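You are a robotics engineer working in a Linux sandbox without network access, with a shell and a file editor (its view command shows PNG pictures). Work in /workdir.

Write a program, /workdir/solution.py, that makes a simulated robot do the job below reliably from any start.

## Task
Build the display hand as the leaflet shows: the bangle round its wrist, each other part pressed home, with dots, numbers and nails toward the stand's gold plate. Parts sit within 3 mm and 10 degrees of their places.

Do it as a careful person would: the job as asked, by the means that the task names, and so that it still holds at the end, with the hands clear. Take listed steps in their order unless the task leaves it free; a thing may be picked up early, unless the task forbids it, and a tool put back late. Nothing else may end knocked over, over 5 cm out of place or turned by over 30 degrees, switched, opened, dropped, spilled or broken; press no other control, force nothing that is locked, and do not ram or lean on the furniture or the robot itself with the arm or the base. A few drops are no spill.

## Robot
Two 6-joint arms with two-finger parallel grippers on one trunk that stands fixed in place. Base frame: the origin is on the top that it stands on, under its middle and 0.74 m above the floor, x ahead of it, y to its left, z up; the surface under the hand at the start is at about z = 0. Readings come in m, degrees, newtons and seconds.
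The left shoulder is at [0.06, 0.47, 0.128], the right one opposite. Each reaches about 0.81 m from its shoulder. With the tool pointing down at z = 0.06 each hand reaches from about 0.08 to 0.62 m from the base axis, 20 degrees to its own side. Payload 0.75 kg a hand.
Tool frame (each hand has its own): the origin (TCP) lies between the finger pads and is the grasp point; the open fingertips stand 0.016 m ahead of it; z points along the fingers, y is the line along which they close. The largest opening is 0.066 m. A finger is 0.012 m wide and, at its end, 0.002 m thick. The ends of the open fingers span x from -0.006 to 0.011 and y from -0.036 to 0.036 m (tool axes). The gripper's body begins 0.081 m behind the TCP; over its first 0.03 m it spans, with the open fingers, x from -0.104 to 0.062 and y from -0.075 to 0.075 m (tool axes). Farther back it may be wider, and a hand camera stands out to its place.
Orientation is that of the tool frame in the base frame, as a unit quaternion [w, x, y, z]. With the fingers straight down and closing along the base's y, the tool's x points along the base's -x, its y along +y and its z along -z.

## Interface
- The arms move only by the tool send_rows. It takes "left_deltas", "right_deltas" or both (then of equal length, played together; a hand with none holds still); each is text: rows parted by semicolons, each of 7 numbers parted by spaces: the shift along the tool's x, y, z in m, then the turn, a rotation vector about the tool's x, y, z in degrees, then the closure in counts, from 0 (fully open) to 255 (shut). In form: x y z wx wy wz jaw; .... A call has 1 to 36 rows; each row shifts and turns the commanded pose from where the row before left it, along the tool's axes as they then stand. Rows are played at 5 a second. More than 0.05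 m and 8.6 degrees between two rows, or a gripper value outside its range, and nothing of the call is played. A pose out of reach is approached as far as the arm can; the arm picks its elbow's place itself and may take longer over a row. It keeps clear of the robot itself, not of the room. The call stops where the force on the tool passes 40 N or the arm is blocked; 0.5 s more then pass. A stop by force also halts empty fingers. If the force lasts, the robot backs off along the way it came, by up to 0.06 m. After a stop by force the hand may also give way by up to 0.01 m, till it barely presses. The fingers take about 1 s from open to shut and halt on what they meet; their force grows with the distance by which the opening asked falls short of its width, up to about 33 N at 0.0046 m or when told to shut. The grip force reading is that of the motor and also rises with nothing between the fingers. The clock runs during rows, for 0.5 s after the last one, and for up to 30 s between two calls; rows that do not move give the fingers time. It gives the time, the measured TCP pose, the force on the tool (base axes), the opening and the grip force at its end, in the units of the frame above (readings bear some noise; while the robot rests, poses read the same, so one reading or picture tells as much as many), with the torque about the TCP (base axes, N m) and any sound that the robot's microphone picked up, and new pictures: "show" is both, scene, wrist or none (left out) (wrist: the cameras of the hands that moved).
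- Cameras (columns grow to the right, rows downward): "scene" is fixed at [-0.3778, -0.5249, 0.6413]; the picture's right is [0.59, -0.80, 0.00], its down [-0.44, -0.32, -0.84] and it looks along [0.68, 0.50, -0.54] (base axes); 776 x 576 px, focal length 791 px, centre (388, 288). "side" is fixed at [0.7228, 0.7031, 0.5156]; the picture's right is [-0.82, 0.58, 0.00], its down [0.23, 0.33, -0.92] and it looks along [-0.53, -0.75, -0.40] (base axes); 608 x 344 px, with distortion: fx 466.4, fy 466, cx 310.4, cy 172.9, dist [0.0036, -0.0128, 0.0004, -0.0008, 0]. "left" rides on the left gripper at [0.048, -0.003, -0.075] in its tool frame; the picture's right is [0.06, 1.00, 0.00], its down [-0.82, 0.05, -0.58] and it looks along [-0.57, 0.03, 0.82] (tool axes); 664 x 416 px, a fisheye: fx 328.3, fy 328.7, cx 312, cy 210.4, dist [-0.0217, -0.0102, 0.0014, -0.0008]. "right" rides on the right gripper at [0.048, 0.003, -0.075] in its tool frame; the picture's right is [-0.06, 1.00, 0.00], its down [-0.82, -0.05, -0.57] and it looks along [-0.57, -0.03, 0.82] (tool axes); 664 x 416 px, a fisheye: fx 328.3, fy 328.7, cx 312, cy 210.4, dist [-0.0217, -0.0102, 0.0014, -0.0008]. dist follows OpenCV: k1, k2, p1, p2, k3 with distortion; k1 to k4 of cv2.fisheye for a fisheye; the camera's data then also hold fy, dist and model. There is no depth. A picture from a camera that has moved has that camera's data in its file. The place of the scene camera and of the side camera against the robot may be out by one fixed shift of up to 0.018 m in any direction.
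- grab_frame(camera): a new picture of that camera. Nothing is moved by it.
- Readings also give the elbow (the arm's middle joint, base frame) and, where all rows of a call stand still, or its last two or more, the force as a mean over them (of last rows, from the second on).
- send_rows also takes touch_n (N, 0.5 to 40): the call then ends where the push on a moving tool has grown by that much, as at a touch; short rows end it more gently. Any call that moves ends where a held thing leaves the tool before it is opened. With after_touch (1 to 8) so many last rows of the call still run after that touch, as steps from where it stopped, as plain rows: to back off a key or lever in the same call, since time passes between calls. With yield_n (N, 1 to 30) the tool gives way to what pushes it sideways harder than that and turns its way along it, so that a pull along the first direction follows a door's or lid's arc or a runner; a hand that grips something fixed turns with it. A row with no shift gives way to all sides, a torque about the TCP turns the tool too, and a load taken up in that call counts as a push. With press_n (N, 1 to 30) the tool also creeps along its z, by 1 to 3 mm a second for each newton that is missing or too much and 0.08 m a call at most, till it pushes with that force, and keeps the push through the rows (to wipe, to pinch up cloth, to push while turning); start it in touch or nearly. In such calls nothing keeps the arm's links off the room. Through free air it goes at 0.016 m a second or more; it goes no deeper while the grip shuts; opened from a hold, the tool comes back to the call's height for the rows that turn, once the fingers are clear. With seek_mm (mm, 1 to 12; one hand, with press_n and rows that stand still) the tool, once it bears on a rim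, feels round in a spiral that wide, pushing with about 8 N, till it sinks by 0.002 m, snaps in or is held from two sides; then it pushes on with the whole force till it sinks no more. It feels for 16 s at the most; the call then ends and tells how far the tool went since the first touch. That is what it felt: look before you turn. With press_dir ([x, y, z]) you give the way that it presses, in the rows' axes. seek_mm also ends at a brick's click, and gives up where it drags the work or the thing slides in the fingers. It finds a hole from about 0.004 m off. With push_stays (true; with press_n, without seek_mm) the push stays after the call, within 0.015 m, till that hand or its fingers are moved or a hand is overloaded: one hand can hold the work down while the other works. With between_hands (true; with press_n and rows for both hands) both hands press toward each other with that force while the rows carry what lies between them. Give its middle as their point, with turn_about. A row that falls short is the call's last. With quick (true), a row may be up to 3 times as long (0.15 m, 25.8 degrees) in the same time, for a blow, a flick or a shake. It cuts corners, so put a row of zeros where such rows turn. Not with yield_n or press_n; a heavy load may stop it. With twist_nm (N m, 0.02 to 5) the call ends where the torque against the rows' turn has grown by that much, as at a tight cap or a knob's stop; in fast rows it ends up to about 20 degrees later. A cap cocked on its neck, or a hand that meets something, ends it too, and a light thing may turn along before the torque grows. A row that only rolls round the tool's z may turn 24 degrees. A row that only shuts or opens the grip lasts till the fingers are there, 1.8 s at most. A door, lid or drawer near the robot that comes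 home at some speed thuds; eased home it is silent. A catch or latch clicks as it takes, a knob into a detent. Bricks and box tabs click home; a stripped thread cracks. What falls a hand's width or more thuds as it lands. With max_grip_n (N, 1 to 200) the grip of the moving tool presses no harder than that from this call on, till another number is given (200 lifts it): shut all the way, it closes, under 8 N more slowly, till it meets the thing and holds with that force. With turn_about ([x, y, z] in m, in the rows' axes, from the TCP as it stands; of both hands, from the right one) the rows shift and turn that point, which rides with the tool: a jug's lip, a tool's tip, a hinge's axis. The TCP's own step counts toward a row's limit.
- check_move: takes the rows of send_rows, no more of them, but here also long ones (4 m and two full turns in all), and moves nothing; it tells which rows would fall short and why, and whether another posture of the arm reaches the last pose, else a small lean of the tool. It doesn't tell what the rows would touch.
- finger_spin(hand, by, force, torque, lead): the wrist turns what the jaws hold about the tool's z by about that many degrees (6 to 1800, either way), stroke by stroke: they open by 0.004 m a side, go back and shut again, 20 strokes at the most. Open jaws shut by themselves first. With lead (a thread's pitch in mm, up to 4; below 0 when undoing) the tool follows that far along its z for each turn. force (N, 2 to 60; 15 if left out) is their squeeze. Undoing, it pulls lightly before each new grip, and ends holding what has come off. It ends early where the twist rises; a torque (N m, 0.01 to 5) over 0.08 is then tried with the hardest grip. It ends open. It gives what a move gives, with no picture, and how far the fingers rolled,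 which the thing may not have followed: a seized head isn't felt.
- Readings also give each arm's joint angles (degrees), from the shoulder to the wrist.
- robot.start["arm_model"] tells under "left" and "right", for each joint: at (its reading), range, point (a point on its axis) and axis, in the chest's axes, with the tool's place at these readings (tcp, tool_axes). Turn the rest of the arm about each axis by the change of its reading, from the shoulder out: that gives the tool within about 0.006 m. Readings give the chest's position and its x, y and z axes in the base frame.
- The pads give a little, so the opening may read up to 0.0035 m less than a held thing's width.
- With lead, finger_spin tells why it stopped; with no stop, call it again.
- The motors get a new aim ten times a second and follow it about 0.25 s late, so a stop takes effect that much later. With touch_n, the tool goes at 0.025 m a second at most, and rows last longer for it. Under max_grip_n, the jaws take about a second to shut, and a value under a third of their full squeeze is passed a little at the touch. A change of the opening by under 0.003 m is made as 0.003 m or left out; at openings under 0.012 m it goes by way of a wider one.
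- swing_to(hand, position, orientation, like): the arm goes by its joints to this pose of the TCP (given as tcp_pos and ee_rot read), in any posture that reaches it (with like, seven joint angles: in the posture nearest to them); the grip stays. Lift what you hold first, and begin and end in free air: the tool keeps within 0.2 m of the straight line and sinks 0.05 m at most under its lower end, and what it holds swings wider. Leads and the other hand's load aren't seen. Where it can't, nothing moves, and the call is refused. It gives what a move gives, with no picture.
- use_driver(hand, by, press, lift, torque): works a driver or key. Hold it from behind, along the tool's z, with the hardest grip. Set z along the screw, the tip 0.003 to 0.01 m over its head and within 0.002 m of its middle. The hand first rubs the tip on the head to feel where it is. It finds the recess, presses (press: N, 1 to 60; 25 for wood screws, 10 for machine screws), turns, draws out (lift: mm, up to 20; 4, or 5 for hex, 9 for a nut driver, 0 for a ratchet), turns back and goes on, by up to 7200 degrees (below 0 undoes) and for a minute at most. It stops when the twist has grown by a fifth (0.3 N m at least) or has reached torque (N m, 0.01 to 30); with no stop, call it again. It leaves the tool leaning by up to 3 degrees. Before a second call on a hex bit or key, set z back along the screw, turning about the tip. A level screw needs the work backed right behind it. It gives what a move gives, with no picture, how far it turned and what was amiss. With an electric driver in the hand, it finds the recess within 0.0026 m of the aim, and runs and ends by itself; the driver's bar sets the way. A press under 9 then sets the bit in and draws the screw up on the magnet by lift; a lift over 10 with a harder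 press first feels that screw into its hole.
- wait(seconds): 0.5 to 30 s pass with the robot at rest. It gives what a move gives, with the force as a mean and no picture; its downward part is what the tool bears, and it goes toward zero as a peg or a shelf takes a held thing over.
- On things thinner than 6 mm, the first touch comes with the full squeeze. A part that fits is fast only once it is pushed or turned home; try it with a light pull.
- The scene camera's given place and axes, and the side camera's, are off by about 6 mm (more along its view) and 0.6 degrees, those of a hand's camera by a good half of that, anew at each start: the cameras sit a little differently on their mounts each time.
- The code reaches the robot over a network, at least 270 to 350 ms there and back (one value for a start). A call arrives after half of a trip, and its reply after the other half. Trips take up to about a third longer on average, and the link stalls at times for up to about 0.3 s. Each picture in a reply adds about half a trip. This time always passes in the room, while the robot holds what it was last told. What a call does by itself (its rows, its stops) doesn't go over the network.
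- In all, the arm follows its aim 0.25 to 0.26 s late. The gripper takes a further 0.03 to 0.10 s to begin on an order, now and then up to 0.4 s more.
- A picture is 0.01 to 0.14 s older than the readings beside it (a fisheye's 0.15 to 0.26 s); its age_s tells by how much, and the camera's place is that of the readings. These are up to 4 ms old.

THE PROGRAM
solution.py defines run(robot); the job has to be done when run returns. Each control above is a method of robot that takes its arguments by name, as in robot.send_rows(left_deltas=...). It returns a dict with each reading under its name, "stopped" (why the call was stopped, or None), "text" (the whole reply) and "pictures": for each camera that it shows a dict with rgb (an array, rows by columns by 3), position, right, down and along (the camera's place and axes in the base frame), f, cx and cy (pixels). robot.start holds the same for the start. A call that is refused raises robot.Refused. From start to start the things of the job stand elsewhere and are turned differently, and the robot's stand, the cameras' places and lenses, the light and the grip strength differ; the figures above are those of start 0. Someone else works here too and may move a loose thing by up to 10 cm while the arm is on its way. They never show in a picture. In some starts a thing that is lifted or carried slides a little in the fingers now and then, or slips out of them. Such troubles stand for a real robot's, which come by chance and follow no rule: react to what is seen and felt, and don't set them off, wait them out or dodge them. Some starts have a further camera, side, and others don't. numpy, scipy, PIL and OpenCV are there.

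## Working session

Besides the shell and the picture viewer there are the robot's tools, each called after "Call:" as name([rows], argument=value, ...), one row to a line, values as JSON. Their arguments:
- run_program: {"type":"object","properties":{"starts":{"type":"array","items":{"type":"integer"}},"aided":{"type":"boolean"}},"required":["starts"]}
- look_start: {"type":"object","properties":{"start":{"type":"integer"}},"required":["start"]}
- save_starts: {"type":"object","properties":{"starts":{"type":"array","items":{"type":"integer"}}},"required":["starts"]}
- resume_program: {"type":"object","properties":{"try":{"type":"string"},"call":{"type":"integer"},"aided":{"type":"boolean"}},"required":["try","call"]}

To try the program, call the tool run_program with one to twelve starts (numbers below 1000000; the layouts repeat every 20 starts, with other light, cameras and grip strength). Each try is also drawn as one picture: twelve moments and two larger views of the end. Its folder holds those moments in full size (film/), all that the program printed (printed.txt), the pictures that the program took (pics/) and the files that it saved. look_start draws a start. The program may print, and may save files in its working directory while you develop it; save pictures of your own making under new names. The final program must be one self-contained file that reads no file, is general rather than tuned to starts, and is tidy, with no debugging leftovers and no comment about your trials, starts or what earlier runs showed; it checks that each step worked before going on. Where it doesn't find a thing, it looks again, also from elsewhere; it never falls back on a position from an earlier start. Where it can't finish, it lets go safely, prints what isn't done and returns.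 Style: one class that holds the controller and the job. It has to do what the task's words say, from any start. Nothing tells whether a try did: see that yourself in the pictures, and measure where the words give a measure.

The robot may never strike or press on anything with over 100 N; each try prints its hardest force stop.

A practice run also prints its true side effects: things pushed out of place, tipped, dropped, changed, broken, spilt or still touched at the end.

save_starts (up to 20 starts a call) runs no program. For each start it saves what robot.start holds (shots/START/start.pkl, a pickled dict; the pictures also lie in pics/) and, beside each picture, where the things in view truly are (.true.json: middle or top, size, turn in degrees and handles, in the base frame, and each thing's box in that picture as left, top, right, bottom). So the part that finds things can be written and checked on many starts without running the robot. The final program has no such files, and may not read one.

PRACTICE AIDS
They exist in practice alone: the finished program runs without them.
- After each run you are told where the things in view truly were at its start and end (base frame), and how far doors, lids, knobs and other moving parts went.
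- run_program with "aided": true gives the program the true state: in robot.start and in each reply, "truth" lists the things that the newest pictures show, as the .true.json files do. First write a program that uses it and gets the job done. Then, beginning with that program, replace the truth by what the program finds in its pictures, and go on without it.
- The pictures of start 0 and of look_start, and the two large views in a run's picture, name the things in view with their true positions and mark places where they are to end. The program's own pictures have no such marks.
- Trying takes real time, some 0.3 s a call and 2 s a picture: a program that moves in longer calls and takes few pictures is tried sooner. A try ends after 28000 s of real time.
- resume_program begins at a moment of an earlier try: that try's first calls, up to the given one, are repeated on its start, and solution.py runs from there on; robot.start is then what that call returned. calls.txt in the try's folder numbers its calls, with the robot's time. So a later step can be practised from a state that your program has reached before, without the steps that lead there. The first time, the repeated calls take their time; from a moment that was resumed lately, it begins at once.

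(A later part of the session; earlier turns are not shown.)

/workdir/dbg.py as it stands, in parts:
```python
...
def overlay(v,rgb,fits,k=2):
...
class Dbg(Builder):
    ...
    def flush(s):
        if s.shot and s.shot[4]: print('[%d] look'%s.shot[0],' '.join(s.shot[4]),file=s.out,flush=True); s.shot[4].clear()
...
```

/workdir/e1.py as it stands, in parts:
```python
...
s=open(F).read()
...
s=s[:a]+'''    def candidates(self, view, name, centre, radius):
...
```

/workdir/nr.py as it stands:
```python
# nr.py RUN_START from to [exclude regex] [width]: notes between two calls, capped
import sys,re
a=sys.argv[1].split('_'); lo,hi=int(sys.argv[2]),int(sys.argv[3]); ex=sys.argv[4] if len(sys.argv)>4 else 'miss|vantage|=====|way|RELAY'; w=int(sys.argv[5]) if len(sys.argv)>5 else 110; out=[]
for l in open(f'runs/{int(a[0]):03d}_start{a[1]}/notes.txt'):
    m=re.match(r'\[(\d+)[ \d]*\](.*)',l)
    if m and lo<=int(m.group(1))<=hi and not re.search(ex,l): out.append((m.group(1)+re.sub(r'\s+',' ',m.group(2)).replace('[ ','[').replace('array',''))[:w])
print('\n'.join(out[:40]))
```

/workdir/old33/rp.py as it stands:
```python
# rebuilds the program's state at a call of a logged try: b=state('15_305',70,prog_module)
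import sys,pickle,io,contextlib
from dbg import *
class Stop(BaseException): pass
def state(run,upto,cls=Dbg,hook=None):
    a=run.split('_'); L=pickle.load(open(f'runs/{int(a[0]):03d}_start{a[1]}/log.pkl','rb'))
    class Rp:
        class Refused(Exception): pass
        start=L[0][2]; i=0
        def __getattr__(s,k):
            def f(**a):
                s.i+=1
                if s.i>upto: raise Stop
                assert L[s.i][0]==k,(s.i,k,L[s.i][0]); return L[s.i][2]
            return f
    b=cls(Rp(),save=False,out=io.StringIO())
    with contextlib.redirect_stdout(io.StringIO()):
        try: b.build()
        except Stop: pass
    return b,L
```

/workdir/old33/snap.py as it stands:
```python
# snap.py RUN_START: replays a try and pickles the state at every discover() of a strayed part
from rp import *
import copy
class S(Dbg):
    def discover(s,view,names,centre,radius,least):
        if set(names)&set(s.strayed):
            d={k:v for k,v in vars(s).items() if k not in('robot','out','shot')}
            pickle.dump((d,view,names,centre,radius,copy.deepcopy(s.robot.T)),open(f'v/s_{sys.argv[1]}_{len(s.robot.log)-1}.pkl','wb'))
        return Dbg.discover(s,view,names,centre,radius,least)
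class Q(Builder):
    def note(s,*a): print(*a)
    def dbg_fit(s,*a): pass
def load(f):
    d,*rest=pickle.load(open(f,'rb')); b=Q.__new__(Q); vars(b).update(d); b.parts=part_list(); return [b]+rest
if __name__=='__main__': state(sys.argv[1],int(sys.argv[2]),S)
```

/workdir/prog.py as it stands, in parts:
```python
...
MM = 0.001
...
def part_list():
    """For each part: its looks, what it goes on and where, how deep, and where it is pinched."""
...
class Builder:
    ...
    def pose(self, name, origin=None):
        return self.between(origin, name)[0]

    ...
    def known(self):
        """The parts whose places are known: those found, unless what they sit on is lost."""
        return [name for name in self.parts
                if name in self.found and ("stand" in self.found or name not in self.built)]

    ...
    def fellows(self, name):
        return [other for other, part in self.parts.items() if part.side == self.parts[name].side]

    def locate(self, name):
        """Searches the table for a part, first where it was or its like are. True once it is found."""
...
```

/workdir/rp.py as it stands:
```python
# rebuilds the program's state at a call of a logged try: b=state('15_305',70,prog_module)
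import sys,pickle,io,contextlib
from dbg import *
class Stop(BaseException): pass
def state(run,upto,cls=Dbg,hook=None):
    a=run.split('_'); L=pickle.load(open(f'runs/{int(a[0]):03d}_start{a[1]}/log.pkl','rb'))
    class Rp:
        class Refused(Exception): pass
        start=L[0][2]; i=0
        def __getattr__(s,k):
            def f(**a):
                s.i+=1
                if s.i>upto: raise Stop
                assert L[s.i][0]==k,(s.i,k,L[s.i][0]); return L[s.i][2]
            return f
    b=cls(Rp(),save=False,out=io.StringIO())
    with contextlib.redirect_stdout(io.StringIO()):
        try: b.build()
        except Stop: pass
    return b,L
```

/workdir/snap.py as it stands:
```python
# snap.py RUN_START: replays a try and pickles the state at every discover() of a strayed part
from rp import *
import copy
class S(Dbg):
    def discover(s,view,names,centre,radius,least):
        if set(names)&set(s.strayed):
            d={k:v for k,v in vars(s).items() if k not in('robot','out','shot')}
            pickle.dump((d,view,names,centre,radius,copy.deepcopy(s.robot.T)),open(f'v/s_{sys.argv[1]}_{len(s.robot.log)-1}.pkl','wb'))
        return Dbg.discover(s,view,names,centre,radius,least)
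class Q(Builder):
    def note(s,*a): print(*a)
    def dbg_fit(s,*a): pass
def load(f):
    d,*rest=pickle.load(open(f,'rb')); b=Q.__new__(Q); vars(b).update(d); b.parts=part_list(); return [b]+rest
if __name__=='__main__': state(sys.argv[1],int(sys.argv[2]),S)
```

Call:
run_program(starts=[911])

```text
start 911: the program ran to its end; ended at 355 s after 177 calls; force stops 0; side effects: none; picture: runs/040_start911/film.png
truly, at the start (base frame, m): hand stand middle [0.31, -0.058, 0.017], turned 62.0 degrees; jade bangle middle [0.297, 0.257, 0.01], turned -107.0 degrees; wrist piece middle [0.268, 0.161, 0.032], turned -107.0 degrees; palm piece middle [0.383, 0.18, 0.046], turned -107.0 degrees; thumb piece middle [0.379, -0.324, 0.031], turned -82.0 degrees; index finger piece middle [0.364, -0.214, 0.038], turned -82.0 degrees; middle finger piece middle [0.384, -0.361, 0.044], turned -82.0 degrees; ring finger piece middle [0.369, -0.251, 0.041], turned -82.0 degrees; little finger piece middle [0.374, -0.288, 0.033], turned -82.0 degrees; red nail tip middle [0.279, -0.263, 0.021], turned -82.0 degrees; pink nail tip middle [0.294, -0.373, 0.021], turned -82.0 degrees; gold nail tip middle [0.274, -0.227, 0.021], turned -82.0 degrees; purple nail tip middle [0.284, -0.3, 0.021], turned -82.0 degrees; teal nail tip middle [0.289, -0.337, 0.021], turned -82.0 degrees; grey hand part tray middle [0.326, 0.198, 0.006], turned -107.0 degrees; white finger tray middle [0.324, -0.294, 0.009], turned -82.0 degrees
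truly, at the end (base frame, m): hand stand middle [0.31, -0.058, 0.017], turned 63.0 degrees; jade bangle middle [0.31, -0.057, 0.024], turned -161.0 degrees; wrist piece middle [0.309, -0.057, 0.046], turned 63.0 degrees; palm piece middle [0.304, -0.068, 0.1], turned 62.0 degrees; thumb piece middle [0.379, -0.324, 0.031], turned -82.0 degrees; index finger piece middle [0.364, -0.214, 0.038], turned -82.0 degrees; middle finger piece middle [0.384, -0.361, 0.044], turned -82.0 degrees; ring finger piece middle [0.369, -0.251, 0.041], turned -82.0 degrees; little finger piece middle [0.374, -0.288, 0.033], turned -82.0 degrees; red nail tip middle [0.279, -0.263, 0.021], turned -82.0 degrees; pink nail tip middle [0.294, -0.373, 0.021], turned -82.0 degrees; gold nail tip middle [0.274, -0.227, 0.021], turned -82.0 degrees; purple nail tip middle [0.284, -0.3, 0.021], turned -82.0 degrees; teal nail tip middle [0.289, -0.337, 0.021], turned -82.0 degrees; white finger tray middle [0.324, -0.294, 0.009], turned -82.0 degrees; grey hand part tray middle [0.326, 0.198, 0.006], turned -107.0 degrees
```

```bash
cd /workdir && cp sol039.py solution.py; python3 nr.py 40_911 155 200 'miss|=====|way|RELAY|row' 200
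```

```text
158 vantage right [317.9 -53.7 58.3] 0.3 30 55 0
159 look sta 0.92/116/20.8 wri 0.67/26/0.3 ban 0.67/85/1.2 pal 0.71/260/1.0
161 vantage right [270. -250. 0.] 0.34 22 35 0
162 look sta 0.95/70/2.1 ban 0.73/48/0.4 pal 0.68/88/0.1
162 scores ['thu', 'lit', 'ind', 'rin', 'mid', 'thu', 'lit', 'ind', 'rin', 'mid'] [[46, 56, 0, 0, 0, 0, 0, 0], [62, 66, 75, 0, 0, 0, 0, 0], [68, 76, 55, 0, 0, 0, 0, 0], [82, 74, 51, 0, 0, 0, 0, 0], [6
162 look lit 0.76/33/0.0 ind 0.76/42/0.1 rin 0.83/42/0.3 mid 0.70/12/0.4 thuN 0.72/29/0.3 litN 0.68/23/0.7 indN 0.81/28/0.7 midN 0.95/27/0.5
164 vantage right [361.5 -206.1 36.9] 0.22 42 -10 0
165 look sta 0.94/80/3.9 wri 0.50/25/0.0 ban 0.69/50/0.4 pal 0.75/190/0.6
165 scores ['thu', 'lit', 'ind', 'rin', 'mid'] [[97, 48, 56, 0, 0], [75, 51, 0, 73, 56], [80, 80, 0, 59, 67], [59, 67, 0, 59, 79], [68, 57, 0, 0, 70]]
165 look lit 0.73/49/0.2 ind 0.80/66/0.3 rin 0.80/68/0.7
165 look lit 0.75/50/0.3
165 look ind 0.80/66/0.3
165 look rin 0.79/66/0.2
165 marks ['little', 'index', 'ring'] 0.5 1.8
167 vantage right [361.5 -206.1 36.9] 0.22 42 40 0
168 look sta 0.91/103/0.9 ban 0.74/56/0.3 lit 0.75/57/0.3 ind 0.82/66/0.6 rin 0.77/75/0.8
168 scores ['thu', 'mid'] [[80, 47, 0], [0, 0, 45]]
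168 look thu 0.80/65/0.0
168 look thu 0.80/65/0.0
168 look lit 0.73/60/0.1
168 look ind 0.82/66/0.0
168 look rin 0.77/75/0.1
168 marks ['thumb'] 2.2 0.5
170 vantage right [291.9 -297.2 23.9] 0.22 42 -15 0
171 look sta 0.97/85/1.0 wri 0.32/25/0.4 ban 0.71/61/0.2 pal 0.72/33/0.3 thu 0.83/48/0.7 lit 0.79/47/0.3 rin 0.82/62/0.1
171 scores ['thu', 'lit', 'ind', 'rin', 'mid'] [[73, 0, 0, 0, 0], [0, 94, 0, 0, 0], [0, 0, 93, 0, 0], [0, 0, 0, 85, 0], [0, 0, 0, 0, 89]]
171 look thuN 0.73/54/0.0 litN 0.94/39/0.0 indN 0.93/40/0.1 rinN 0.86/45/0.1 midN 0.89/51/0.2
171 look thuN 0.75/56/0.3
171 look litN 0.93/38/0.4
171 look indN 0.94/40/0.5
171 look rinN 0.87/45/0.3
171 look midN 0.90/50/0.1
173 vantage right [374.5 -249.8 0. ] 0.34 22 28 0
174 look sta 0.98/64/0.7 ban 0.78/48/0.1 pal 0.82/38/0.1 thu 0.84/45/0.2 lit 0.75/38/0.0 ind 0.76/46/0.3 rin 0.77/47/0.0 thuN 0.94/28/0.5 rinN 0.95/22/0.2 midN 0.84/26/0.4
174 scores ['mid'] [[78]]
174 look mid 0.78/52/0.0
176 vantage right [389. -360. 36.9] 0.22 42 -14 0
177 look thu 0.81/65/0.3 lit 0.75/59/0.1 ind 0.85/68/0.1 rin 0.82/74/0.1
177 scores ['mid'] [[76]]
177 look mid 0.77/81/0.4
```

```bash
cd /workdir && cat runs/039_start911/pics/166_right.json | tr -d ' \n' | cut -c1-400; echo; ls runs/039_start911/pics | grep -E "^1[5-9].*png" | tr '\n' ' '; cat > t82.py <<'E'
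import json,glob
from rp import *
from PIL import Image
class Go(BaseException): pass
class S(Dbg):
    live=False
    def survey(s,spot,names):
        if 'thumb' in names and not s.live: raise Stop
        Dbg.survey(s,spot,names)
b,L=state('40_911',400,S)
pickle.dump(({k:v for k,v in vars(b).items() if k not in('robot','out','shot')},),open('v/q911.pkl','wb'))
E
python3 t82.py; cat > t83.py <<'E'
import json,glob
from snap import *
from PIL import Image
class R:
    files=sorted(f for f in glob.glob('runs/039_start911/pics/*_right.png') if 164<int(f.split('/')[-1].split('_')[0])<int(sys.argv[1])); log=[0]; last={'time':0}; start={}
    def grab_frame(s,camera):
        if not s.files: raise Stop
        f=s.files.pop(0); p=json.load(open(f[:-3]+'json')); p['rgb']=np.array(Image.open(f).convert('RGB')); s.log=[0]*(1+int(f.split('/')[-1][:3])); return {'pictures':{camera:p}}
class V(Dbg):
    def travel(s,g): pass
    def grip(s,o): pass
    def draw(s):
        if s.shot: n,view,rgb,fits,txt=s.shot; cv2.imwrite('v/o%03d.jpg'%n,overlay(view,rgb,fits))
b=V.__new__(V); vars(b).update(pickle.load(open('v/q911.pkl','rb'))[0]); b.robot=R(); b.out=sys.stdout; b.shot=None; b.parts=part_list()
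try:
    for n in b.fellows('thumb'): b.locate(n)
except Stop: pass
b.flush(); b.draw(); print({n:(b.pose(n)[:2,3]/MM).round() for n in b.known()})
E
python3 t83.py 183 | grep -vE "row|look [a-zN]* [0-9./]*$" | cut -c1-330 | sed 's/array//g'
```

```text
1501_right.png 1516_right.png 151_left.png 156_left.png 162_left.png 190_left.png 196_right.png 199_right.png [0 0] vantage right [317.9 -53.7  58.3] 0.3 30 55 0
{'stand': ([318., -54.]), 'wrist': ([317., -53.]), 'bangle': ([318., -54.]), 'palm': ([318., -54.])}cat: runs/039_start911/pics/166_right.json: No such file or directory
```

```bash
cd /workdir && ls && cmp solution.py sol039.py && wc -l solution.py src/*.py && cat t83.py
```

```text
__pycache__
ba.py
ba1.py
ba2.py
cm.py
collect.py
crop.py
dbg.py
dbg017.py
dev.py
e1.py
e10.py
e11.py
e2.py
e3.py
e4.py
e5.py
e6.py
e7.py
e8.py
e9.py
ed.py
exp1.py
fake.py
final.sh
fk.sh
fk2.py
ins.py
jaw.py
jl.py
kin.py
lk.py
make.sh
mdl0.py
mdl1.py
mont.py
notes.py
nr.py
nt.sh
old33
om.py
p008.pkl
pics
pk.py
prog.py
prog007.py
prog014.py
prog015.py
prog016.py
prog017.py
prog018.py
prog027.py
prog028.py
prog032.py
prog033.py
prog036.py
prog039.py
rect.py
replay.py
rp.py
runs
shots
sm.py
snap.py
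snap3.py
snap4.py
snap5.py
sol021.py
sol039.py
solution.py
src
src027
src032
src036
src039
src_old
start0
stub.sh
t1.py
t10.py
t11.py
t12.py
t13.py
t14.py
t15.py
t16.py
t17.py
t18.py
t19.py
t2.py
t20.py
t21.py
t22.py
t23.py
t24.py
t25.py
t26.py
t27.py
t28.py
t29.py
t3.py
t30.py
t31.py
t32.py
t33.py
t34.py
t35.py
t36.py
t37.py
t38.py
t39.py
t4.py
t40.py
t41.py
t5.py
t50.py
t51.py
t52.py
t6.py
t60.py
t61.py
t62.py
t63.py
t64.py
t65.py
t66.py
t67.py
t68.py
t69.py
t7.py
t70.py
t71.py
t72.py
t73.py
t74.py
t75.py
t76.py
t77.py
t78.py
t79.py
t8.py
t80.py
t81.py
t82.py
t83.py
t9.py
tl.py
tr.py
unwrap.py
v
vis.py
x1.py
x1.sh
x2.py
x3.py
x3.sh
x3stub.sh
x4.py
x5.py
  2054 solution.py
   207 src/a_geom.py
   287 src/b_models.py
   306 src/c_vision.py
    25 src/d_misc.py
   590 src/e_core.py
   208 src/f_find.py
   114 src/f_iplan.py
   267 src/f_job.py
    82 src/g_main.py
  4140 total
import json,glob
from snap import *
from PIL import Image
class R:
    files=sorted(f for f in glob.glob('runs/039_start911/pics/*_right.png') if 164<int(f.split('/')[-1].split('_')[0])<int(sys.argv[1])); log=[0]; last={'time':0}; start={}
    def grab_frame(s,camera):
        if not s.files: raise Stop
        f=s.files.pop(0); p=json.load(open(f[:-3]+'json')); p['rgb']=np.array(Image.open(f).convert('RGB')); s.log=[0]*(1+int(f.split('/')[-1][:3])); return {'pictures':{camera:p}}
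class V(Dbg):
    def travel(s,g): pass
    def grip(s,o): pass
    def draw(s):
        if s.shot: n,view,rgb,fits,txt=s.shot; cv2.imwrite('v/o%03d.jpg'%n,overlay(view,rgb,fits))
b=V.__new__(V); vars(b).update(pickle.load(open('v/q911.pkl','rb'))[0]); b.robot=R(); b.out=sys.stdout; b.shot=None; b.parts=part_list()
try:
    for n in b.fellows('thumb'): b.locate(n)
except Stop: pass
b.flush(); b.draw(); print({n:(b.pose(n)[:2,3]/MM).round() for n in b.known()})
```

```bash
cd /workdir && cat src/f_find.py
```

```text
    # ------------------------------------------------------------ finding

    def vantage(self, point, distance, slope, azimuth):
        """Takes the camera to see a point from about that far, off the vertical and from that side."""
        arm = self.arm
        bulk, cloud = self.load_of(OPENING), self.obstacles(self.load)
        mount = self.pose(arm.camera, arm.jaws)[:3, 3]
        for less, turn, back in sorted(product((0, 12, 24), (0, 20, -20, 40, -40, 65, -65), (0, 40, 80)),
                                       key=lambda o: 2 * o[0] + abs(o[1]) + o[2] / 2):
            sight = pointing(azimuth + turn * DEG, (slope - less) * DEG)
            jaws = sight @ frame(turn=(0, 17 * DEG, 0))
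            jaws[:3, 3] = point - (distance + back * MM) * sight[:3, 2] - jaws[:3, :3] @ mount
            inside = self.beyond(apply(jaws, EXTREMES)).max() <= max(0, self.beyond(point) - 0.04)
            if (inside and jaws[0, 3] > 0.04 + 0.15 * abs(jaws[1, 3]) and self.reaches(arm, jaws) is not None
                    and clearance(jaws, bulk, cloud) > 2 * ROOM):
                self.travel(jaws)
                self.note('vantage', arm.hand, point / MM, distance, slope - less, '%.0f' % (azimuth / DEG + turn), back)  #dbg
                if self.load is None and arm.opening < OPENING:
                    self.grip(OPENING)
                self.look()
                return arm.view
        return None

    def unexplained(self, view):
        """A view with the known parts left out, but for those that another may lie on or in."""
        hidden = view.hidden.copy()
        for name in set(self.known()) - {"stand", "bangle"}:
            pixels = project(view, apply(self.pose(name, view.camera), self.parts[name].shape.cloud))
            cv2.fillConvexPoly(hidden, cv2.convexHull(pixels.round().astype(np.int32)), 1)
        return changed(view, hidden=hidden)

    def candidates(self, view, name, centre, radius):
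        """Where a part may be in a picture: each place with its fit and a score."""
        part, camera, options = self.parts[name], self.pose(view.camera), []
        fallen = name in self.strayed and name != "stand"
        level = (1.5, 0.3, 0.3) if not fallen else (12, 12, 12) if name == "bangle" else (4, 6, 6)
        rests, relief, count = rests_of(part, fallen), None, 7 if name in DIGITS else 3
        if name in DIGITS and name in self.homes:
            rests = [upright(0, 0, part.floor, yaw_of(self.homes[name]))]
        elif fallen:
            relief, count = relief_of([(hull, self.pose(other)) for other in ["stand"] + self.built[:2]
                                       for _, hull in self.parts[other].shape.hulls]), 50
        view = self.aspect(view, name)
        for pose in scan(self.unexplained(view), camera, part, rests, relief, centre, radius, count):
            roll = doubt(0, 0, 0, 0, 0, 25 * (part.kind == "nail" and not stands(pose)))
            for aside, turn in ((3, 10), (1, 6)):
                self.place(name, None, pose, levelled(pose, doubt(aside, aside, *level, turn)) + roll)
                fit = self.fitted(view, name)
                if fit is None or fit.quality < 0.45:
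                    break
                pose = camera @ fit.pose
                if not fallen:
                    pose = upright(*pose[:2, 3], part.floor, yaw_of(pose))
                if relief is not None and np.percentile(sunk(part, pose, relief), 90) > 3 * MM:
                    break
            else:
                colour = colouring(view, part, apply(fit.pose, part.spots)[:, None])[0]
                options.append(Record(name=name, fit=fit, pose=pose, score=fit.quality * min(1, colour + 0.3),
                                      spread=levelled(pose, doubt(30, 30, *level, 10)) + roll))
        return options

    def empty(self, pose):
        """True if more than once nothing could be had there."""
        return sum(apart(pose, miss) < 14 * MM for miss in self.misses) > 1

    def possible(self, name, pose):
        """False for a place behind the robot or on the leaflet, taken by another part, or found empty."""
        afar = not 0 < pose[0, 3] < self.bounds[0] + (0.035 if name in self.homes else 0.1)
        taken = any(apart(pose, self.pose(other)) < 14 * MM
                    for other in self.known() if other not in self.built + ["stand"])
        return not (afar or taken or self.empty(pose))

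    def discover(self, view, names, centre, radius, least):
        """Gives each part its own place among those in a picture. Returns the parts that got one."""
        places, best = [], {}
        for name in names:
            for option in self.candidates(view, name, centre, radius):
                if option.score > 0.4 and self.possible(name, option.pose):
                    if all(apart(option.pose, other) > 16 * MM for other in places):
                        places.append(option.pose)
                    key = names.index(name), np.argmin([apart(option.pose, other) for other in places])
                    best[key] = max(option, best.get(key, option), key=lambda o: o.score)
        scores = np.zeros((len(names), len(places)))
        for key, option in best.items():
            scores[key] = option.score
        self.note('  scores', [n[:3] for n in names], (scores * 100).astype(int).tolist())  #dbg
        pairs = [key for key in zip(*linear_sum_assignment(-scores)) if scores[key] > least]
        chosen = [best[key] for key in pairs
                  if len(pairs) == len(names) or scores[key] == scores[:, key[1]].max()]
        for option in chosen:
            self.place(option.name, None, option.pose, option.spread)
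            self.fuse(view.camera, option.name, option.fit)
            self.last_seen[option.name] = self.pose(option.name)
            self.dbg_fit(view, option.name, option.fit)  #dbg
        return [option.name for option in chosen]

    def line_up(self, view, names):
        """Small parts that were set out in a row all face across it, which tells their turn best.
        Returns the parts in groups that face alike."""
        kind = self.parts[names[0]].kind
        mates = [name for name in names + self.known() if self.parts[name].kind == kind
                 and self.nodes[name].parent is None and stands(self.pose(name))]
        spots = np.array([self.pose(name)[:2, 3] for name in mates])
        row = max([np.abs((spots - a) @ (unit(b - a)[::-1] * (1, -1))) < 2.5 * MM
                   for a, b in combinations(spots, 2)], key=np.sum, default=[])
        if np.sum(row) < 3:
            return [[name] for name in names]
        mates = list(compress(mates, row))
        along = np.linalg.svd(spots[row] - spots[row].mean(0))[2][0]
        votes = sum(self.pose(name)[:2, 0] * (1 if name in names else 5) for name in mates)
        yaw, lined = np.arctan2(*(along * np.sign(along @ votes))[::-1]), []
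        for name in mates:
            turn = wrapped(yaw - yaw_of(self.pose(name)))
            self.note('  row', name, '%.0f' % (turn / DEG))  #dbg
            alike = abs(wrapped(turn, np.pi)) < 25 * DEG if kind == "finger" else abs(turn) < 8 * DEG
            if alike or name not in self.strayed:
                self.spin(name, turn)
                self.loosen(name, doubt(1, 1, 0, 0, 0, 40))
                self.fuse(view.camera, name, Record(at=self.pose(name, view.camera), pull=np.zeros(6),
                                                    info=np.diag([0, 0, 0, 0, 0, 1 / DEG ** 2])))
                self.see(view, name)
                lined += [name] * (name in names)
        return [lined] * bool(lined) + [[name] for name in names if name not in lined]

    def turn_to_front(self, view, names):
        """Settles by their marks which way round parts stand that face alike. False if that stays open."""
        if self.parts[names[0]].mark is None or not stands(self.pose(names[0])):
            return True
        front, back = (np.mean([
            marking(view, self.parts[name], self.pose(name, view.camera) @ upright(0, 0, 0, turn),
                    self.in_the_way(view, name)) for name in names]) for turn in (0, np.pi))
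        if names == ["stand"] and "stand" in self.strayed:
            unturned = self.pose("stand")[:3, 0] @ self.strayed["stand"][:3, 0] > 0
            front, back = front + 0.7 * unturned, back + 0.7 * (not unturned)
        self.note('  marks', names, '%.1f %.1f' % (front, back))  #dbg
        for name in names if back > front else []:
            self.spin(name, np.pi)
        back, front = sorted([front, back])
        return front > max(1, 1.5 * back) or names == ["wrist"] and front == UNSURE and back < 0.15

    def inspect(self, names, glimpsed):
        """Looks at parts of one kind from near by, from side to side till all have shown their fronts.
        One that has strayed, or may be a picture on the leaflet, must show from a second side too."""
        centre = np.mean([self.last_seen[name][:3, 3] for name in glimpsed], 0)
        outward = centre - (self.arm.chain.shoulder[:3, 3] if names == ["stand"] else 0)
        azimuth = np.arctan2(outward[1], outward[0]) / (1 if names == ["stand"] else 3)
        views = (self.vantage(centre + UP * 20 * MM, 0.22, 42, azimuth + turn * DEG)
                 for turn in (0, 50, -50, 100, -100))
        unsure = set()
        for view in filter(None, views):
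            self.found -= {name for name in unsure if not self.see(view, name)}
            seen = self.discover(view, [name for name in names if name not in self.found], centre, 0.11, 0.6)
            for group in self.line_up(view, seen) if seen else []:
                if self.turn_to_front(view, group):
                    self.found.update(group)
            unsure = {name for name in self.found & set(seen)
                      if name in self.strayed or self.pose(name)[0, 3] > self.bounds[0]}
            if len(self.found & set(names)) >= len(glimpsed) and not unsure:
                return
        self.found -= unsure - set(self.strayed)

    def survey(self, spot, names):
        """Looks for parts round a spot on the table: from high up, then from near by."""
        if self.load is None and abs(spot[1]) > 0.08:
            self.use(self.arms["left" if spot[1] > 0 else "right"])
        outward = spot - self.arm.chain.shoulder[:3, 3]
        view = self.vantage(spot, 0.34, 22, np.arctan2(outward[1], outward[0] + 0.1))
        missing = [name for name in names if name not in self.found]
        least = 0.6 if names == ["stand"] else 0.49
        glimpsed = self.discover(view, missing, spot, 0.17, least) if view else []
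        for kind in dict.fromkeys(self.parts[name].kind for name in glimpsed):
            self.inspect(*([name for name in group if self.parts[name].kind == kind]
                           for group in (missing, glimpsed)))
        self.stake_out()

    def sits(self, name):
        """True if a part that got lost over its seat turns out to have dropped onto it."""
        if (name == "stand" or name not in self.strayed or self.empty(self.seat(name))
                or apart(self.strayed[name], self.seat(name)) > self.parts[name].depth + 30 * MM):
            return False
        self.look()
        self.perch(name)
        fit = self.fitted(self.arm.view, name)
        self.dbg_fit(self.arm.view, name, fit)  #dbg
        if fit is not None and fit.count > 35 and fit.quality > 0.7:
            self.fuse(self.arm.camera, name, fit)
            self.found.add(name)
        return name in self.found

    def fellows(self, name):
        return [other for other, part in self.parts.items() if part.side == self.parts[name].side]

    def locate(self, name):
        """Searches the table for a part, first where it was or its like are. True once it is found."""
        part = self.parts[name]
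        hints = [name] if name in self.homes else [
            other for other in self.last_seen if self.parts[other].kind == part.kind]
        likely = np.median([self.last_seen[other][:3, 3] for other in hints]
                           or [(0.23 + 0.04 * abs(part.side), 0.25 * part.side, 0)], 0)
        likely = np.clip(likely, (0.1, -1, 0), (self.bounds[0], 1, 0))
        grid = np.array(list(product((0.15, 0.33), np.linspace(-0.36, 0.36, 5), [0])))
        spots = [likely] + sorted(grid, key=lambda spot: np.linalg.norm(spot - likely))
        for offset, spot in product([(0, 0, 0), (0.03, 0.04, 0), (0, -0.04, 0)], spots):
            if name in self.found or self.sits(name):
                break
            self.survey(spot + offset, self.fellows(name))
        return name in self.found
```

```bash
cd /workdir && ls runs/039_start911/pics/*_right.png | head -40; cat runs/039_start911/printed.txt; sed -i 's/if 164</if 197</' t83.py; timeout 500 python3 t83.py 225 2>&1 | cut -c1-260 | tail -50
```

```text
runs/039_start911/pics/000_right.png
runs/039_start911/pics/1002_right.png
runs/039_start911/pics/1005_right.png
runs/039_start911/pics/1008_right.png
runs/039_start911/pics/1011_right.png
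runs/039_start911/pics/1014_right.png
runs/039_start911/pics/1018_right.png
runs/039_start911/pics/1022_right.png
runs/039_start911/pics/1025_right.png
runs/039_start911/pics/1028_right.png
runs/039_start911/pics/1032_right.png
runs/039_start911/pics/1035_right.png
runs/039_start911/pics/1039_right.png
runs/039_start911/pics/1043_right.png
runs/039_start911/pics/1047_right.png
runs/039_start911/pics/1050_right.png
runs/039_start911/pics/1053_right.png
runs/039_start911/pics/1056_right.png
runs/039_start911/pics/1059_right.png
runs/039_start911/pics/1062_right.png
runs/039_start911/pics/1066_right.png
runs/039_start911/pics/1070_right.png
runs/039_start911/pics/1074_right.png
runs/039_start911/pics/1097_right.png
runs/039_start911/pics/1100_right.png
runs/039_start911/pics/1103_right.png
runs/039_start911/pics/1106_right.png
runs/039_start911/pics/1109_right.png
runs/039_start911/pics/1113_right.png
runs/039_start911/pics/1117_right.png
runs/039_start911/pics/1120_right.png
runs/039_start911/pics/1123_right.png
runs/039_start911/pics/1126_right.png
runs/039_start911/pics/1129_right.png
runs/039_start911/pics/1134_right.png
runs/039_start911/pics/1138_right.png
runs/039_start911/pics/1141_right.png
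runs/039_start911/pics/1144_right.png
runs/039_start911/pics/1147_right.png
runs/039_start911/pics/1150_right.png
index: the index is not where it was
[206] look thu 0.82/48/0.2
[206 0]   row little 8
[206] look lit 0.81/48/0.1
[206 0]   row ring 11
[206] look rin 0.82/61/0.1
[206 0]   row middle 9
[206] look mid 0.81/62/0.3
[206 0]   marks ['thumb', 'little', 'ring', 'middle'] 0.5 2.3
[206 0]   marks ['index'] 0.5 -0.4
[206 0] vantage right [ 311.8 -273.    24. ] 0.22 42 -14 0
[209] look sta 0.96/67/0.7 ban 0.75/48/0.4 pal 0.86/51/0.2 thu 0.85/45/1.1 lit 0.72/38/0.4 rin 0.75/46/0.7 mid 0.80/52/1.8
[209 0]   scores ['thu', 'lit', 'ind', 'rin', 'mid'] [[91, 0, 0, 0], [0, 73, 0, 0], [0, 0, 59, 0], [0, 0, 87, 0], [0, 0, 0, 97]]
[209] look thuN 0.92/28/0.0 litN 0.84/21/0.0 rinN 0.92/21/0.0 midN 0.98/24/0.0
[209 0]   row thumb nail 2
[209] look thuN 0.91/28/0.1
[209 0]   row little nail 1
[209] look litN 0.84/21/0.1
[209 0]   row ring nail 6
[209] look rinN 0.92/23/0.1
[209 0]   row middle nail 1
[209] look midN 0.98/23/0.0
[209 0] vantage right [ 378.7 -318.1    0. ] 0.34 22 20 0
[213] look sta 0.94/90/0.4 wri 0.47/18/0.5 ban 0.59/51/0.5 pal 0.70/128/1.1 thu 0.98/20/0.2 lit 0.75/52/0.1 rin 0.81/70/0.2 mid 0.97/16/0.1 thuN 0.83/22/0.3 litN 0.93/33/0.3 rinN 0.92/37/0.3
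[213 0]   scores ['ind', 'ind'] [[80, 0], [0, 94]]
[213] look ind 0.80/70/0.0 indN 0.94/37/0.1
[213 0] vantage right [ 367.5 -213.8   37.3] 0.22 42 -10 0
[216] look sta 0.94/83/0.8 ban 0.74/59/0.2 thu 0.80/67/0.5 lit 0.79/59/0.1 rin 0.82/74/0.1 mid 0.80/85/0.2
[216 0]   scores ['ind'] [[85]]
[216] look ind 0.86/66/0.0
[216 0]   row index -175
[216] look ind 0.86/68/0.2
[216 0]   row thumb -0
[216] look thu 0.80/67/0.1
[216 0]   row little -0
[216] look lit 0.80/59/0.1
[216 0]   row ring -0
[216] look rin 0.82/74/0.1
[216 0]   row middle -0
[216] look mid 0.81/85/0.2
[216 0]   marks ['index'] 1.6 0.5
[216 0] vantage right [ 299.3 -373.2   24. ] 0.22 42 -17 0
[219] look thu 0.76/30/0.4 lit 0.72/27/0.1 ind 0.77/59/0.7 rin 0.76/45/0.1 mid 0.77/48/0.2 thuN 0.90/39/0.6 rinN 0.91/30/0.7 midN 0.91/39/0.4
[219 0]   scores ['ind'] [[]]
[219 0] vantage right [ 299.3 -373.2   24. ] 0.22 42 33 0
[224] look sta 0.96/110/0.5 wri 0.34/35/0.1
[224 0]   shifted bangle 0.62 -> 0.77 [-0.4 -2.3  1.4  1.1 -0.4  0. ]
[224] look ban 0.77/80/2.7 pal 0.77/118/0.3 lit 0.79/43/0.1 ind 0.78/54/0.1 rin 0.86/70/0.1 thuN 0.92/40/0.3 midN 0.96/39/0.1
[224 0]   scores ['ind'] [[]]
[224 0] vantage right [ 299.3 -373.2   24. ] 0.22 42 -67 0
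{'stand': array([314., -57.]), 'wrist': array([313., -57.]), 'bangle': array([316., -59.]), 'palm': array([314., -57.]), 'thumb': array([ 383., -324.]), 'little': array([ 378., -287.]), 'index': array([ 368., -214.]), 'ring': array([ 373., -251.]), 'middle': a
```

```bash
cd /workdir && cat src/f_job.py src/g_main.py
```

```text
    # ------------------------------------------------------------ taking and carrying

    def approach(self, name, grasp):
        """Takes the empty jaws to a pose on a part, with one more look at it on the way."""
        jaws, over = self.arm.jaws, frame(UP * 9 * MM)
        self.snapped = False
        self.shunned.append(self.pose(name) @ grasp)
        way = inverse(self.pose(name)) @ self.outside(over @ self.pose(name) @ grasp)[::-1]
        self.travel(self.pose(name) @ way[0])
        self.look(name)
        self.stake_out()
        goal = self.pose(name) @ grasp
        self.go(*self.pose(name) @ way, over @ goal)
        self.dip(self.arm.asked)
        self.settle(jaws, over @ goal, 1 * MM)
        self.sink(jaws, goal[2, 3] - 1.2 * MM * (name == "bangle"), 6 * MM)
        self.note('  at', step_to(goal, self.pose(jaws)) / U, 'q', self.arm.joints / DEG)  #dbg
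        if np.abs(step_to(self.pose(jaws), goal)[:3]).max() > (3 if stands(self.pose(name)) else 5.5) * MM:
            raise RuntimeError("the jaws do not get to it")
        self.shunned.pop()

    def take(self, name, grasp):
        """Shuts the jaws on a part."""
        arm, width = self.arm, self.move.width
        arm.opening = width + 2 * SPARE[self.parts[name].kind][0]
        self.approach(name, grasp)
        self.grip(0.0)
        self.note('gripped', '%.1f' % (arm.width / MM), 'want %.1f' % (width / MM), 'F', arm.force, step_to(grasp, self.pose(arm.jaws, name)) / U)  #dbg
        if not -3.5 * MM < arm.width - width < 2.5 * MM:
            self.misses += [self.pose(name)] * (arm.width < 0.4 * width)
            self.lose(name)
            raise RuntimeError("the jaws missed it")
        held, rates = self.between(arm.jaws, name)
        unsure = np.diag([0, 0, 0, 0, 0, rates[5] @ self.cov @ rates[5]])
        held[1, 3] -= (held @ grasp @ frame(PINCH))[1, 3]
        self.load = name
        self.place(name, arm.jaws, held, unsure)
        self.loosen(name, self.in_jaws(name, doubt(0.7, 0.3, 0.9, 5 if name == "bangle" else 0.8, 1.5, 1)))

    def pick(self, name):
        self.move = self.plan(name)
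        while self.move.arm is not self.arm:
            self.use(self.move.arm)
            self.move = self.plan(name)
        self.spin(name, yaw_of(inverse(self.pose(name)) @ self.move.stops[0].pose))
        try:
            self.take(name, self.move.grasp)
        except RuntimeError:
            if not self.arm.anchored:  # after a knock its place has to be seen anew
                self.lose(name)
            raise
        lifted = shifted(self.pose(self.arm.jaws), UP * LIFT)
        self.go(lifted, *self.outside(lifted))
        self.look()

    def target(self, goal):
        """The pose for the held part at a goal. The bangle keeps the slant it has in the jaws."""
        if self.load != "bangle":
            return goal
        slant, pinch = self.move.grasp @ self.pose(self.load, self.arm.jaws), apply(self.move.grasp, PINCH)
        return goal @ shifted(slant, pinch - apply(slant, pinch))

    def way_in(self, goal):
        """Poses that lead the jaws from free air to where the held part is at a goal."""
        there = self.target(goal) @ self.pose(self.arm.jaws, self.load)
        return self.outside(there)[::-1] + [there]

    def carry(self, goal):
        way = self.way_in(goal)
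        self.note('  way', [(p[:3, 3] - way[-1][:3, 3]) / MM for p in way[:-1]])  #dbg
        self.travel(way[0])
        self.go(*way)

    def set_down(self, name, rest):
        """Stands the held part down gently and draws back. Where it then is has to be seen anew."""
        self.shunned.append(rest @ self.move.grasp)
        self.carry(shifted(rest, UP * (LIFT + GAP)))
        self.shunned.pop()
        self.dip(self.arm.asked)
        self.settle(name, self.target(shifted(rest, UP * LIFT)), (0.55 if name in DIGITS else 2) * MM)
        self.sink(name, self.target(rest)[2, 3] - 6 * MM, 3 * MM)
        self.note('  down', step_to(self.target(rest), self.pose(name)) / U, 'F', self.arm.force)  #dbg
        if name in DIGITS and apart(self.pose(name), rest) > 6 * MM:
            raise RuntimeError("it does not go back into its tray")
        for pose in tipping(self.parts[name], rest, self.pose(self.arm.jaws, name)):
            self.go(pose)
        self.lose(name)
        if stands(rest):  # a leaning part comes upright about the jaws' tips
            stood, pinch = upright(0, 0, 0, yaw_of(rest)), apply(self.move.grasp, PINCH)
            self.last_seen[name] = shifted(stood, apply(self.pose(name), pinch) - apply(stood, pinch))
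        self.grip(self.move.width + 2 * SPARE[self.parts[name].kind][0])
        self.withdraw()

    def put_back(self, name):
        hold = Record(arm=self.arm, grasp=self.move.grasp, width=self.move.width, cost=0, stops=[])
        move = self.cheapest(name, self.via(name, [hold], self.free_rests(name)))
        if move is None:
            raise RuntimeError("there is no place to set it down")
        self.set_down(name, move.stops[0].pose)

    def showing_pose(self, name, entry):
        """A pose near the entry from which the camera sees much of the held part and of its host."""
        arm, host = self.arm, self.parts[name].host
        bulk, cloud = self.load_of(0), self.obstacles(name)
        mount, held = (self.pose(key, arm.jaws) for key in (arm.camera, name))

        def worth(pose):
            if self.reaches(arm, pose) is None or clearance(pose, bulk, cloud) < ROOM:
                return -1
            back = inverse(pose @ mount)
            scene = {key: (self.parts[key].shape, back @ self.pose(key)) for key in ["stand"] + self.built}
            scene[name] = (self.parts[name].shape, back @ pose @ held)
            return np.prod([10 + len(outline(arm.view, *scene[key], [scene[other] for other in scene
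                                                                     if other != key]).cue)
                            for key in (name, host)])

        return max([entry] + [shifted(entry, (0.03 * np.cos(a), 0.03 * np.sin(a), 0.005))
                              for a in np.arange(8) * np.pi / 4], key=worth)

    def check_hold(self):
        """Looks at the work and at the held part, which may both have shifted. True unless it is askew."""
        self.loosen("stand", doubt(0.4, 0.4, 0, 0, 0, 0.3))
        return self.load not in self.look("stand")

    def bring(self, name):
        """Takes the held part to hover over its seat, with a good look at both on the way."""
        height = self.parts[name].depth + 2 * GAP
        self.travel(self.showing_pose(name, self.way_in(self.seat(name, height))[0]))
        self.check_hold()
        self.carry(self.seat(name, height))

    # ------------------------------------------------------------ fitting

    def proud(self, name):
        """How far a part stands off its seat."""
        return (inverse(self.seat(name)) @ self.pose(name))[2, 3]

    def insert(self, name):
        """Sets a hovering part gently onto its seat and pushes. From a rim it lifts and aims anew.
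        A finger may have twisted in the jaws, which then has to be told from its peg."""
        arm, part = self.arm, self.parts[name]
        hovering, entered = arm.asked, max(part.depth - 4.5 * MM, 6.6 * MM)
        spacing = np.array([2.2, 1.5] if name == "palm" else [1.2, 1.2]) * MM
        for count, (x, y, turn) in enumerate(AIMS):
            if count in (1, 4, 6):
                self.withdraw()
                if name in DIGITS:
                    self.loosen(name, doubt(0, 0, 0, 0, 0, count + 1))
                self.bring(name)
                hovering = arm.asked
            self.dip(hovering)
            if not self.check_hold() and count and part.kind == "nail":
                break
            aim = np.mean(self.felt[part.host], 0) + spacing * (x, y)
            goal = self.seat(name, part.depth + GAP) @ upright(*aim, 0, turn * DEG)
            self.settle(name, goal, 0.55 * MM)
            self.dbg_truth(name)  #dbg
            hovering = arm.asked
            self.sink(name, self.seat(name)[2, 3], 3 * MM)
            reached = step_to(self.seat(name), self.pose(name))[:2]
            self.note('  sunk', step_to(self.seat(name), self.pose(name)) / U, 'F', arm.force)  #dbg
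            if not self.snapped: self.dbg_truth(name)  #dbg
            if self.snapped or np.linalg.norm(reached - aim) < 1.1 * MM or self.proud(name) < entered:
                limit = entered if count < 2 else max(entered, part.depth - 2.2 * MM)
                self.push(name, goal, lambda: not -2.5 * MM < self.proud(name) < limit)
            if not self.snapped and self.proud(name) < entered:
                askew = name in self.look() and part.kind == "nail"
                self.dbg_truth(name, False)  #dbg
                if not askew and self.proud(name) < (3.5 * MM if part.kind == "nail" else entered):
                    return
            if self.snapped:
                self.felt[part.host].append(reached)
                return
            self.dip(hovering)
        self.shunned.append(self.seat(name) @ self.move.grasp)
        raise RuntimeError("it does not go onto its seat")

    def lower(self, name):
        """Threads the hovering bangle over the wrist and sets it down on the stand."""
        self.dip(self.arm.asked)
        self.check_hold()
        for start, end in ((self.parts[name].depth + GAP, 46 * MM), (46 * MM, 0.5 * MM)):
            self.settle(name, self.target(self.seat(name, start)), 1 * MM)
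            self.sink(name, self.target(self.seat(name, end))[2, 3], 6 * MM)
        self.note('  sunk', step_to(self.target(self.seat(name)), self.pose(name)) / U, 'F', self.arm.force)  #dbg
        if self.pose(name)[2, 3] > self.target(self.seat(name, 20 * MM))[2, 3]:
            raise RuntimeError("it does not go over the wrist")

    def perch(self, name):
        """Enters a part as let go on its seat, where it sits loosely unless it has snapped."""
        part = self.parts[name]
        if name == "bangle":
            self.place(name, part.host, part.seat, doubt(1.5, 3, 0.7, 1, 1, 1))
        elif self.snapped:
            self.place(name, part.host, part.seat, doubt(0.3, 0.3, 0.4, 0.5, 0.5, 1.5))
        else:
            self.place(name, part.host, shifted(part.seat, UP * 3 * MM), doubt(0.7, 0.7, 2.5, 3, 3, 3))

    def release(self, name):
        """Lets go of a part on its seat, draws back and looks how it sits."""
        part, pose, cloud = self.parts[name], self.pose(self.arm.jaws), self.obstacles()
        self.load = None
        self.grip(max(part.width + 2 * (SPARE[part.kind][1] + np.array([0, 1, 2, 3.5]) * MM),
                      key=lambda width: clearance(pose, self.bulk(width), cloud)))
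        self.perch(name)
        self.loosen("stand", doubt(1.5, 1.5, 0, 0, 0, 1.5))
        self.withdraw()
        self.look("stand")
        self.note('seated', name, step_to(self.seat(name), self.pose(name)) / U, self.snapped)  #dbg

    def reach_down(self, name, spot, azimuths):
        """Sets the jaws' tips at a spot in a part's frame, as upright as they reach. False if they don't."""
        arm = self.arm
        bulk, cloud = self.bulk(arm.opening), self.obstacles(name)
        for tilt, azimuth in product((0, 6, 12, 19, 26), azimuths):
            grasp = frame(spot) @ pointing(azimuth * DEG, tilt * DEG) @ frame(-TIPS)
            pose = self.pose(name) @ grasp
            joints = self.reaches(arm, shifted(pose, UP * 20 * MM))
            if joints is not None and joints[2] > 35 * DEG and self.way_out(arm, pose, bulk, cloud):
                self.approach(name, grasp)
                return True
        return False

    def centre(self, name):
        """Spreads the jaws inside the bangle till it lies evenly round the wrist. Along the wrist's
        width there is no room for that, so they nudge it from outside."""
        for within in (1.1, 1.6, 2, 2):
            x, y, z = step_to(self.seat(name), self.pose(name))[:3] / MM
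            self.note('  bangle at', step_to(self.seat(name), self.pose(name)) / U)  #dbg
            if abs(y) > within or abs(z) > 2:
                aside, azimuths, narrow, wide = 0, (0, 180), 45, 51
            elif np.hypot(x, y) > 2.3:
                aside, azimuths, narrow, wide = 54 * np.sign(x), (90, 270), 13, 27
            else:
                return
            self.arm.opening = narrow * MM
            if not self.reach_down("wrist", (aside * MM, 0, 5 * MM), azimuths):
                break
            self.grip(wide * MM)
            self.grip(narrow * MM)
            self.perch(name)
            self.loosen("stand", doubt(1, 1, 0, 0, 0, 1))
            self.withdraw()
            self.look(name)
        if apart(self.seat(name), self.pose(name)) > 3 * MM:
            print(f"{name}: it lies off the wrist's middle")

    def tamp(self, name):
        """Presses again on a part that has not snapped: on its top, or a nail with a new, higher grip.
        If that won't do, it is to be taken off."""
        part, jaws = self.parts[name], self.arm.jaws
        if part.kind == "nail":
            self.take(name, shifted(self.move.grasp, UP * 6 * MM))
            self.push(name, self.pose(name), lambda: self.proud(name) < -6 * MM)
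            self.release(name)
        else:
            self.arm.opening, top = 0.0, part.shape.cloud[:, 2].max()
            if self.reach_down(name, UP * (top + 2 * MM), range(0, 360, 30)):
                self.sink(jaws, self.pose(jaws)[2, 3] - 10 * MM, 3 * MM)
                self.push(name, self.pose(name), lambda: self.pose(jaws, name)[2, 3] < top + 10 * MM)
                self.withdraw()
        if not self.snapped:
            self.hang(name, None)
            self.strayed[name] = self.pose(name)
            raise RuntimeError("it has not snapped home")
        self.perch(name)

    # ------------------------------------------------------------ the whole job

    def back_off(self):
        """Lets go of what is fast or was missed, and takes the hand into free air."""
        if self.load and self.snapped:
            self.release(self.load)
        if self.load is None and self.arm.opening == 0:
            self.grip(self.arm.width + 8 * MM)
        self.withdraw()
        self.go(*self.wriggle(self.pose(self.arm.jaws), 2 * ROOM))

    def advance(self, name, attempt):
        """Takes a part on from wherever it now is. True once it is home."""
        if "stand" not in self.homes:
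            self.use(self.arms["left"])
        if not self.locate("stand"):
            raise LookupError("the stand is nowhere to be seen")
        if self.load and (name not in DIGITS or attempt % 3 == 0):
            self.put_back(name)
        if not self.locate(name):
            raise LookupError("it is nowhere to be seen")
        if self.nodes[name].parent is None:
            for other in self.parts:
                near = self.parts[other].side * (self.pose(name) - self.pose("stand"))[1, 3] > 0
                if near and (other not in self.homes or attempt == 0):
                    self.locate(other)
            if name == "palm" and name in self.strayed and stands(self.pose(name)):
                self.centre("bangle")  # which a falling palm may have shifted
            self.pick(name)
            if not self.move.stops[1].seated:
                self.set_down(name, self.move.stops[1].pose)
                return False
        if self.load:
            self.bring(name)
            (self.lower if name == "bangle" else self.insert)(name)
            self.release(name)
        self.use(self.move.arm)
        if name == "bangle":
            self.centre(name)
        elif not self.snapped:
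            self.tamp(name)
        self.built.append(name)
        return True

    def clear_away(self, attempt):
        """Sets down what the hand may still hold and takes it away from the work."""
        if self.load:
            self.back_off()
            self.put_back(self.load)
        self.park()
        return True

    def persist(self, label, step):
        """Repeats a step till it is done. After a mishap the hand backs off first."""
        for attempt in range(16):
            try:
                self.note('=====', label, attempt)  #dbg
                if attempt:
                    self.back_off()
                if step(attempt):
                    return True
            except (RuntimeError, np.linalg.LinAlgError, self.robot.Refused) as trouble:
                print(f"{label}: {trouble}")
                self.note('TROUBLE', label, trouble)  #dbg
            except LookupError as trouble:
                print(f"{label}: {trouble}")
                self.note('TROUBLE', label, repr(trouble))  #dbg
                break
        return False

    def build(self):
        steps = list(self.parts)[1:]
        for name in steps:
            if not self.persist(name, partial(self.advance, name)):
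                print("Not fitted:", ", ".join(steps[len(self.built):]))
                break
        self.persist("clearing away", self.clear_away)


def run(robot):
    Builder(robot).build()
```

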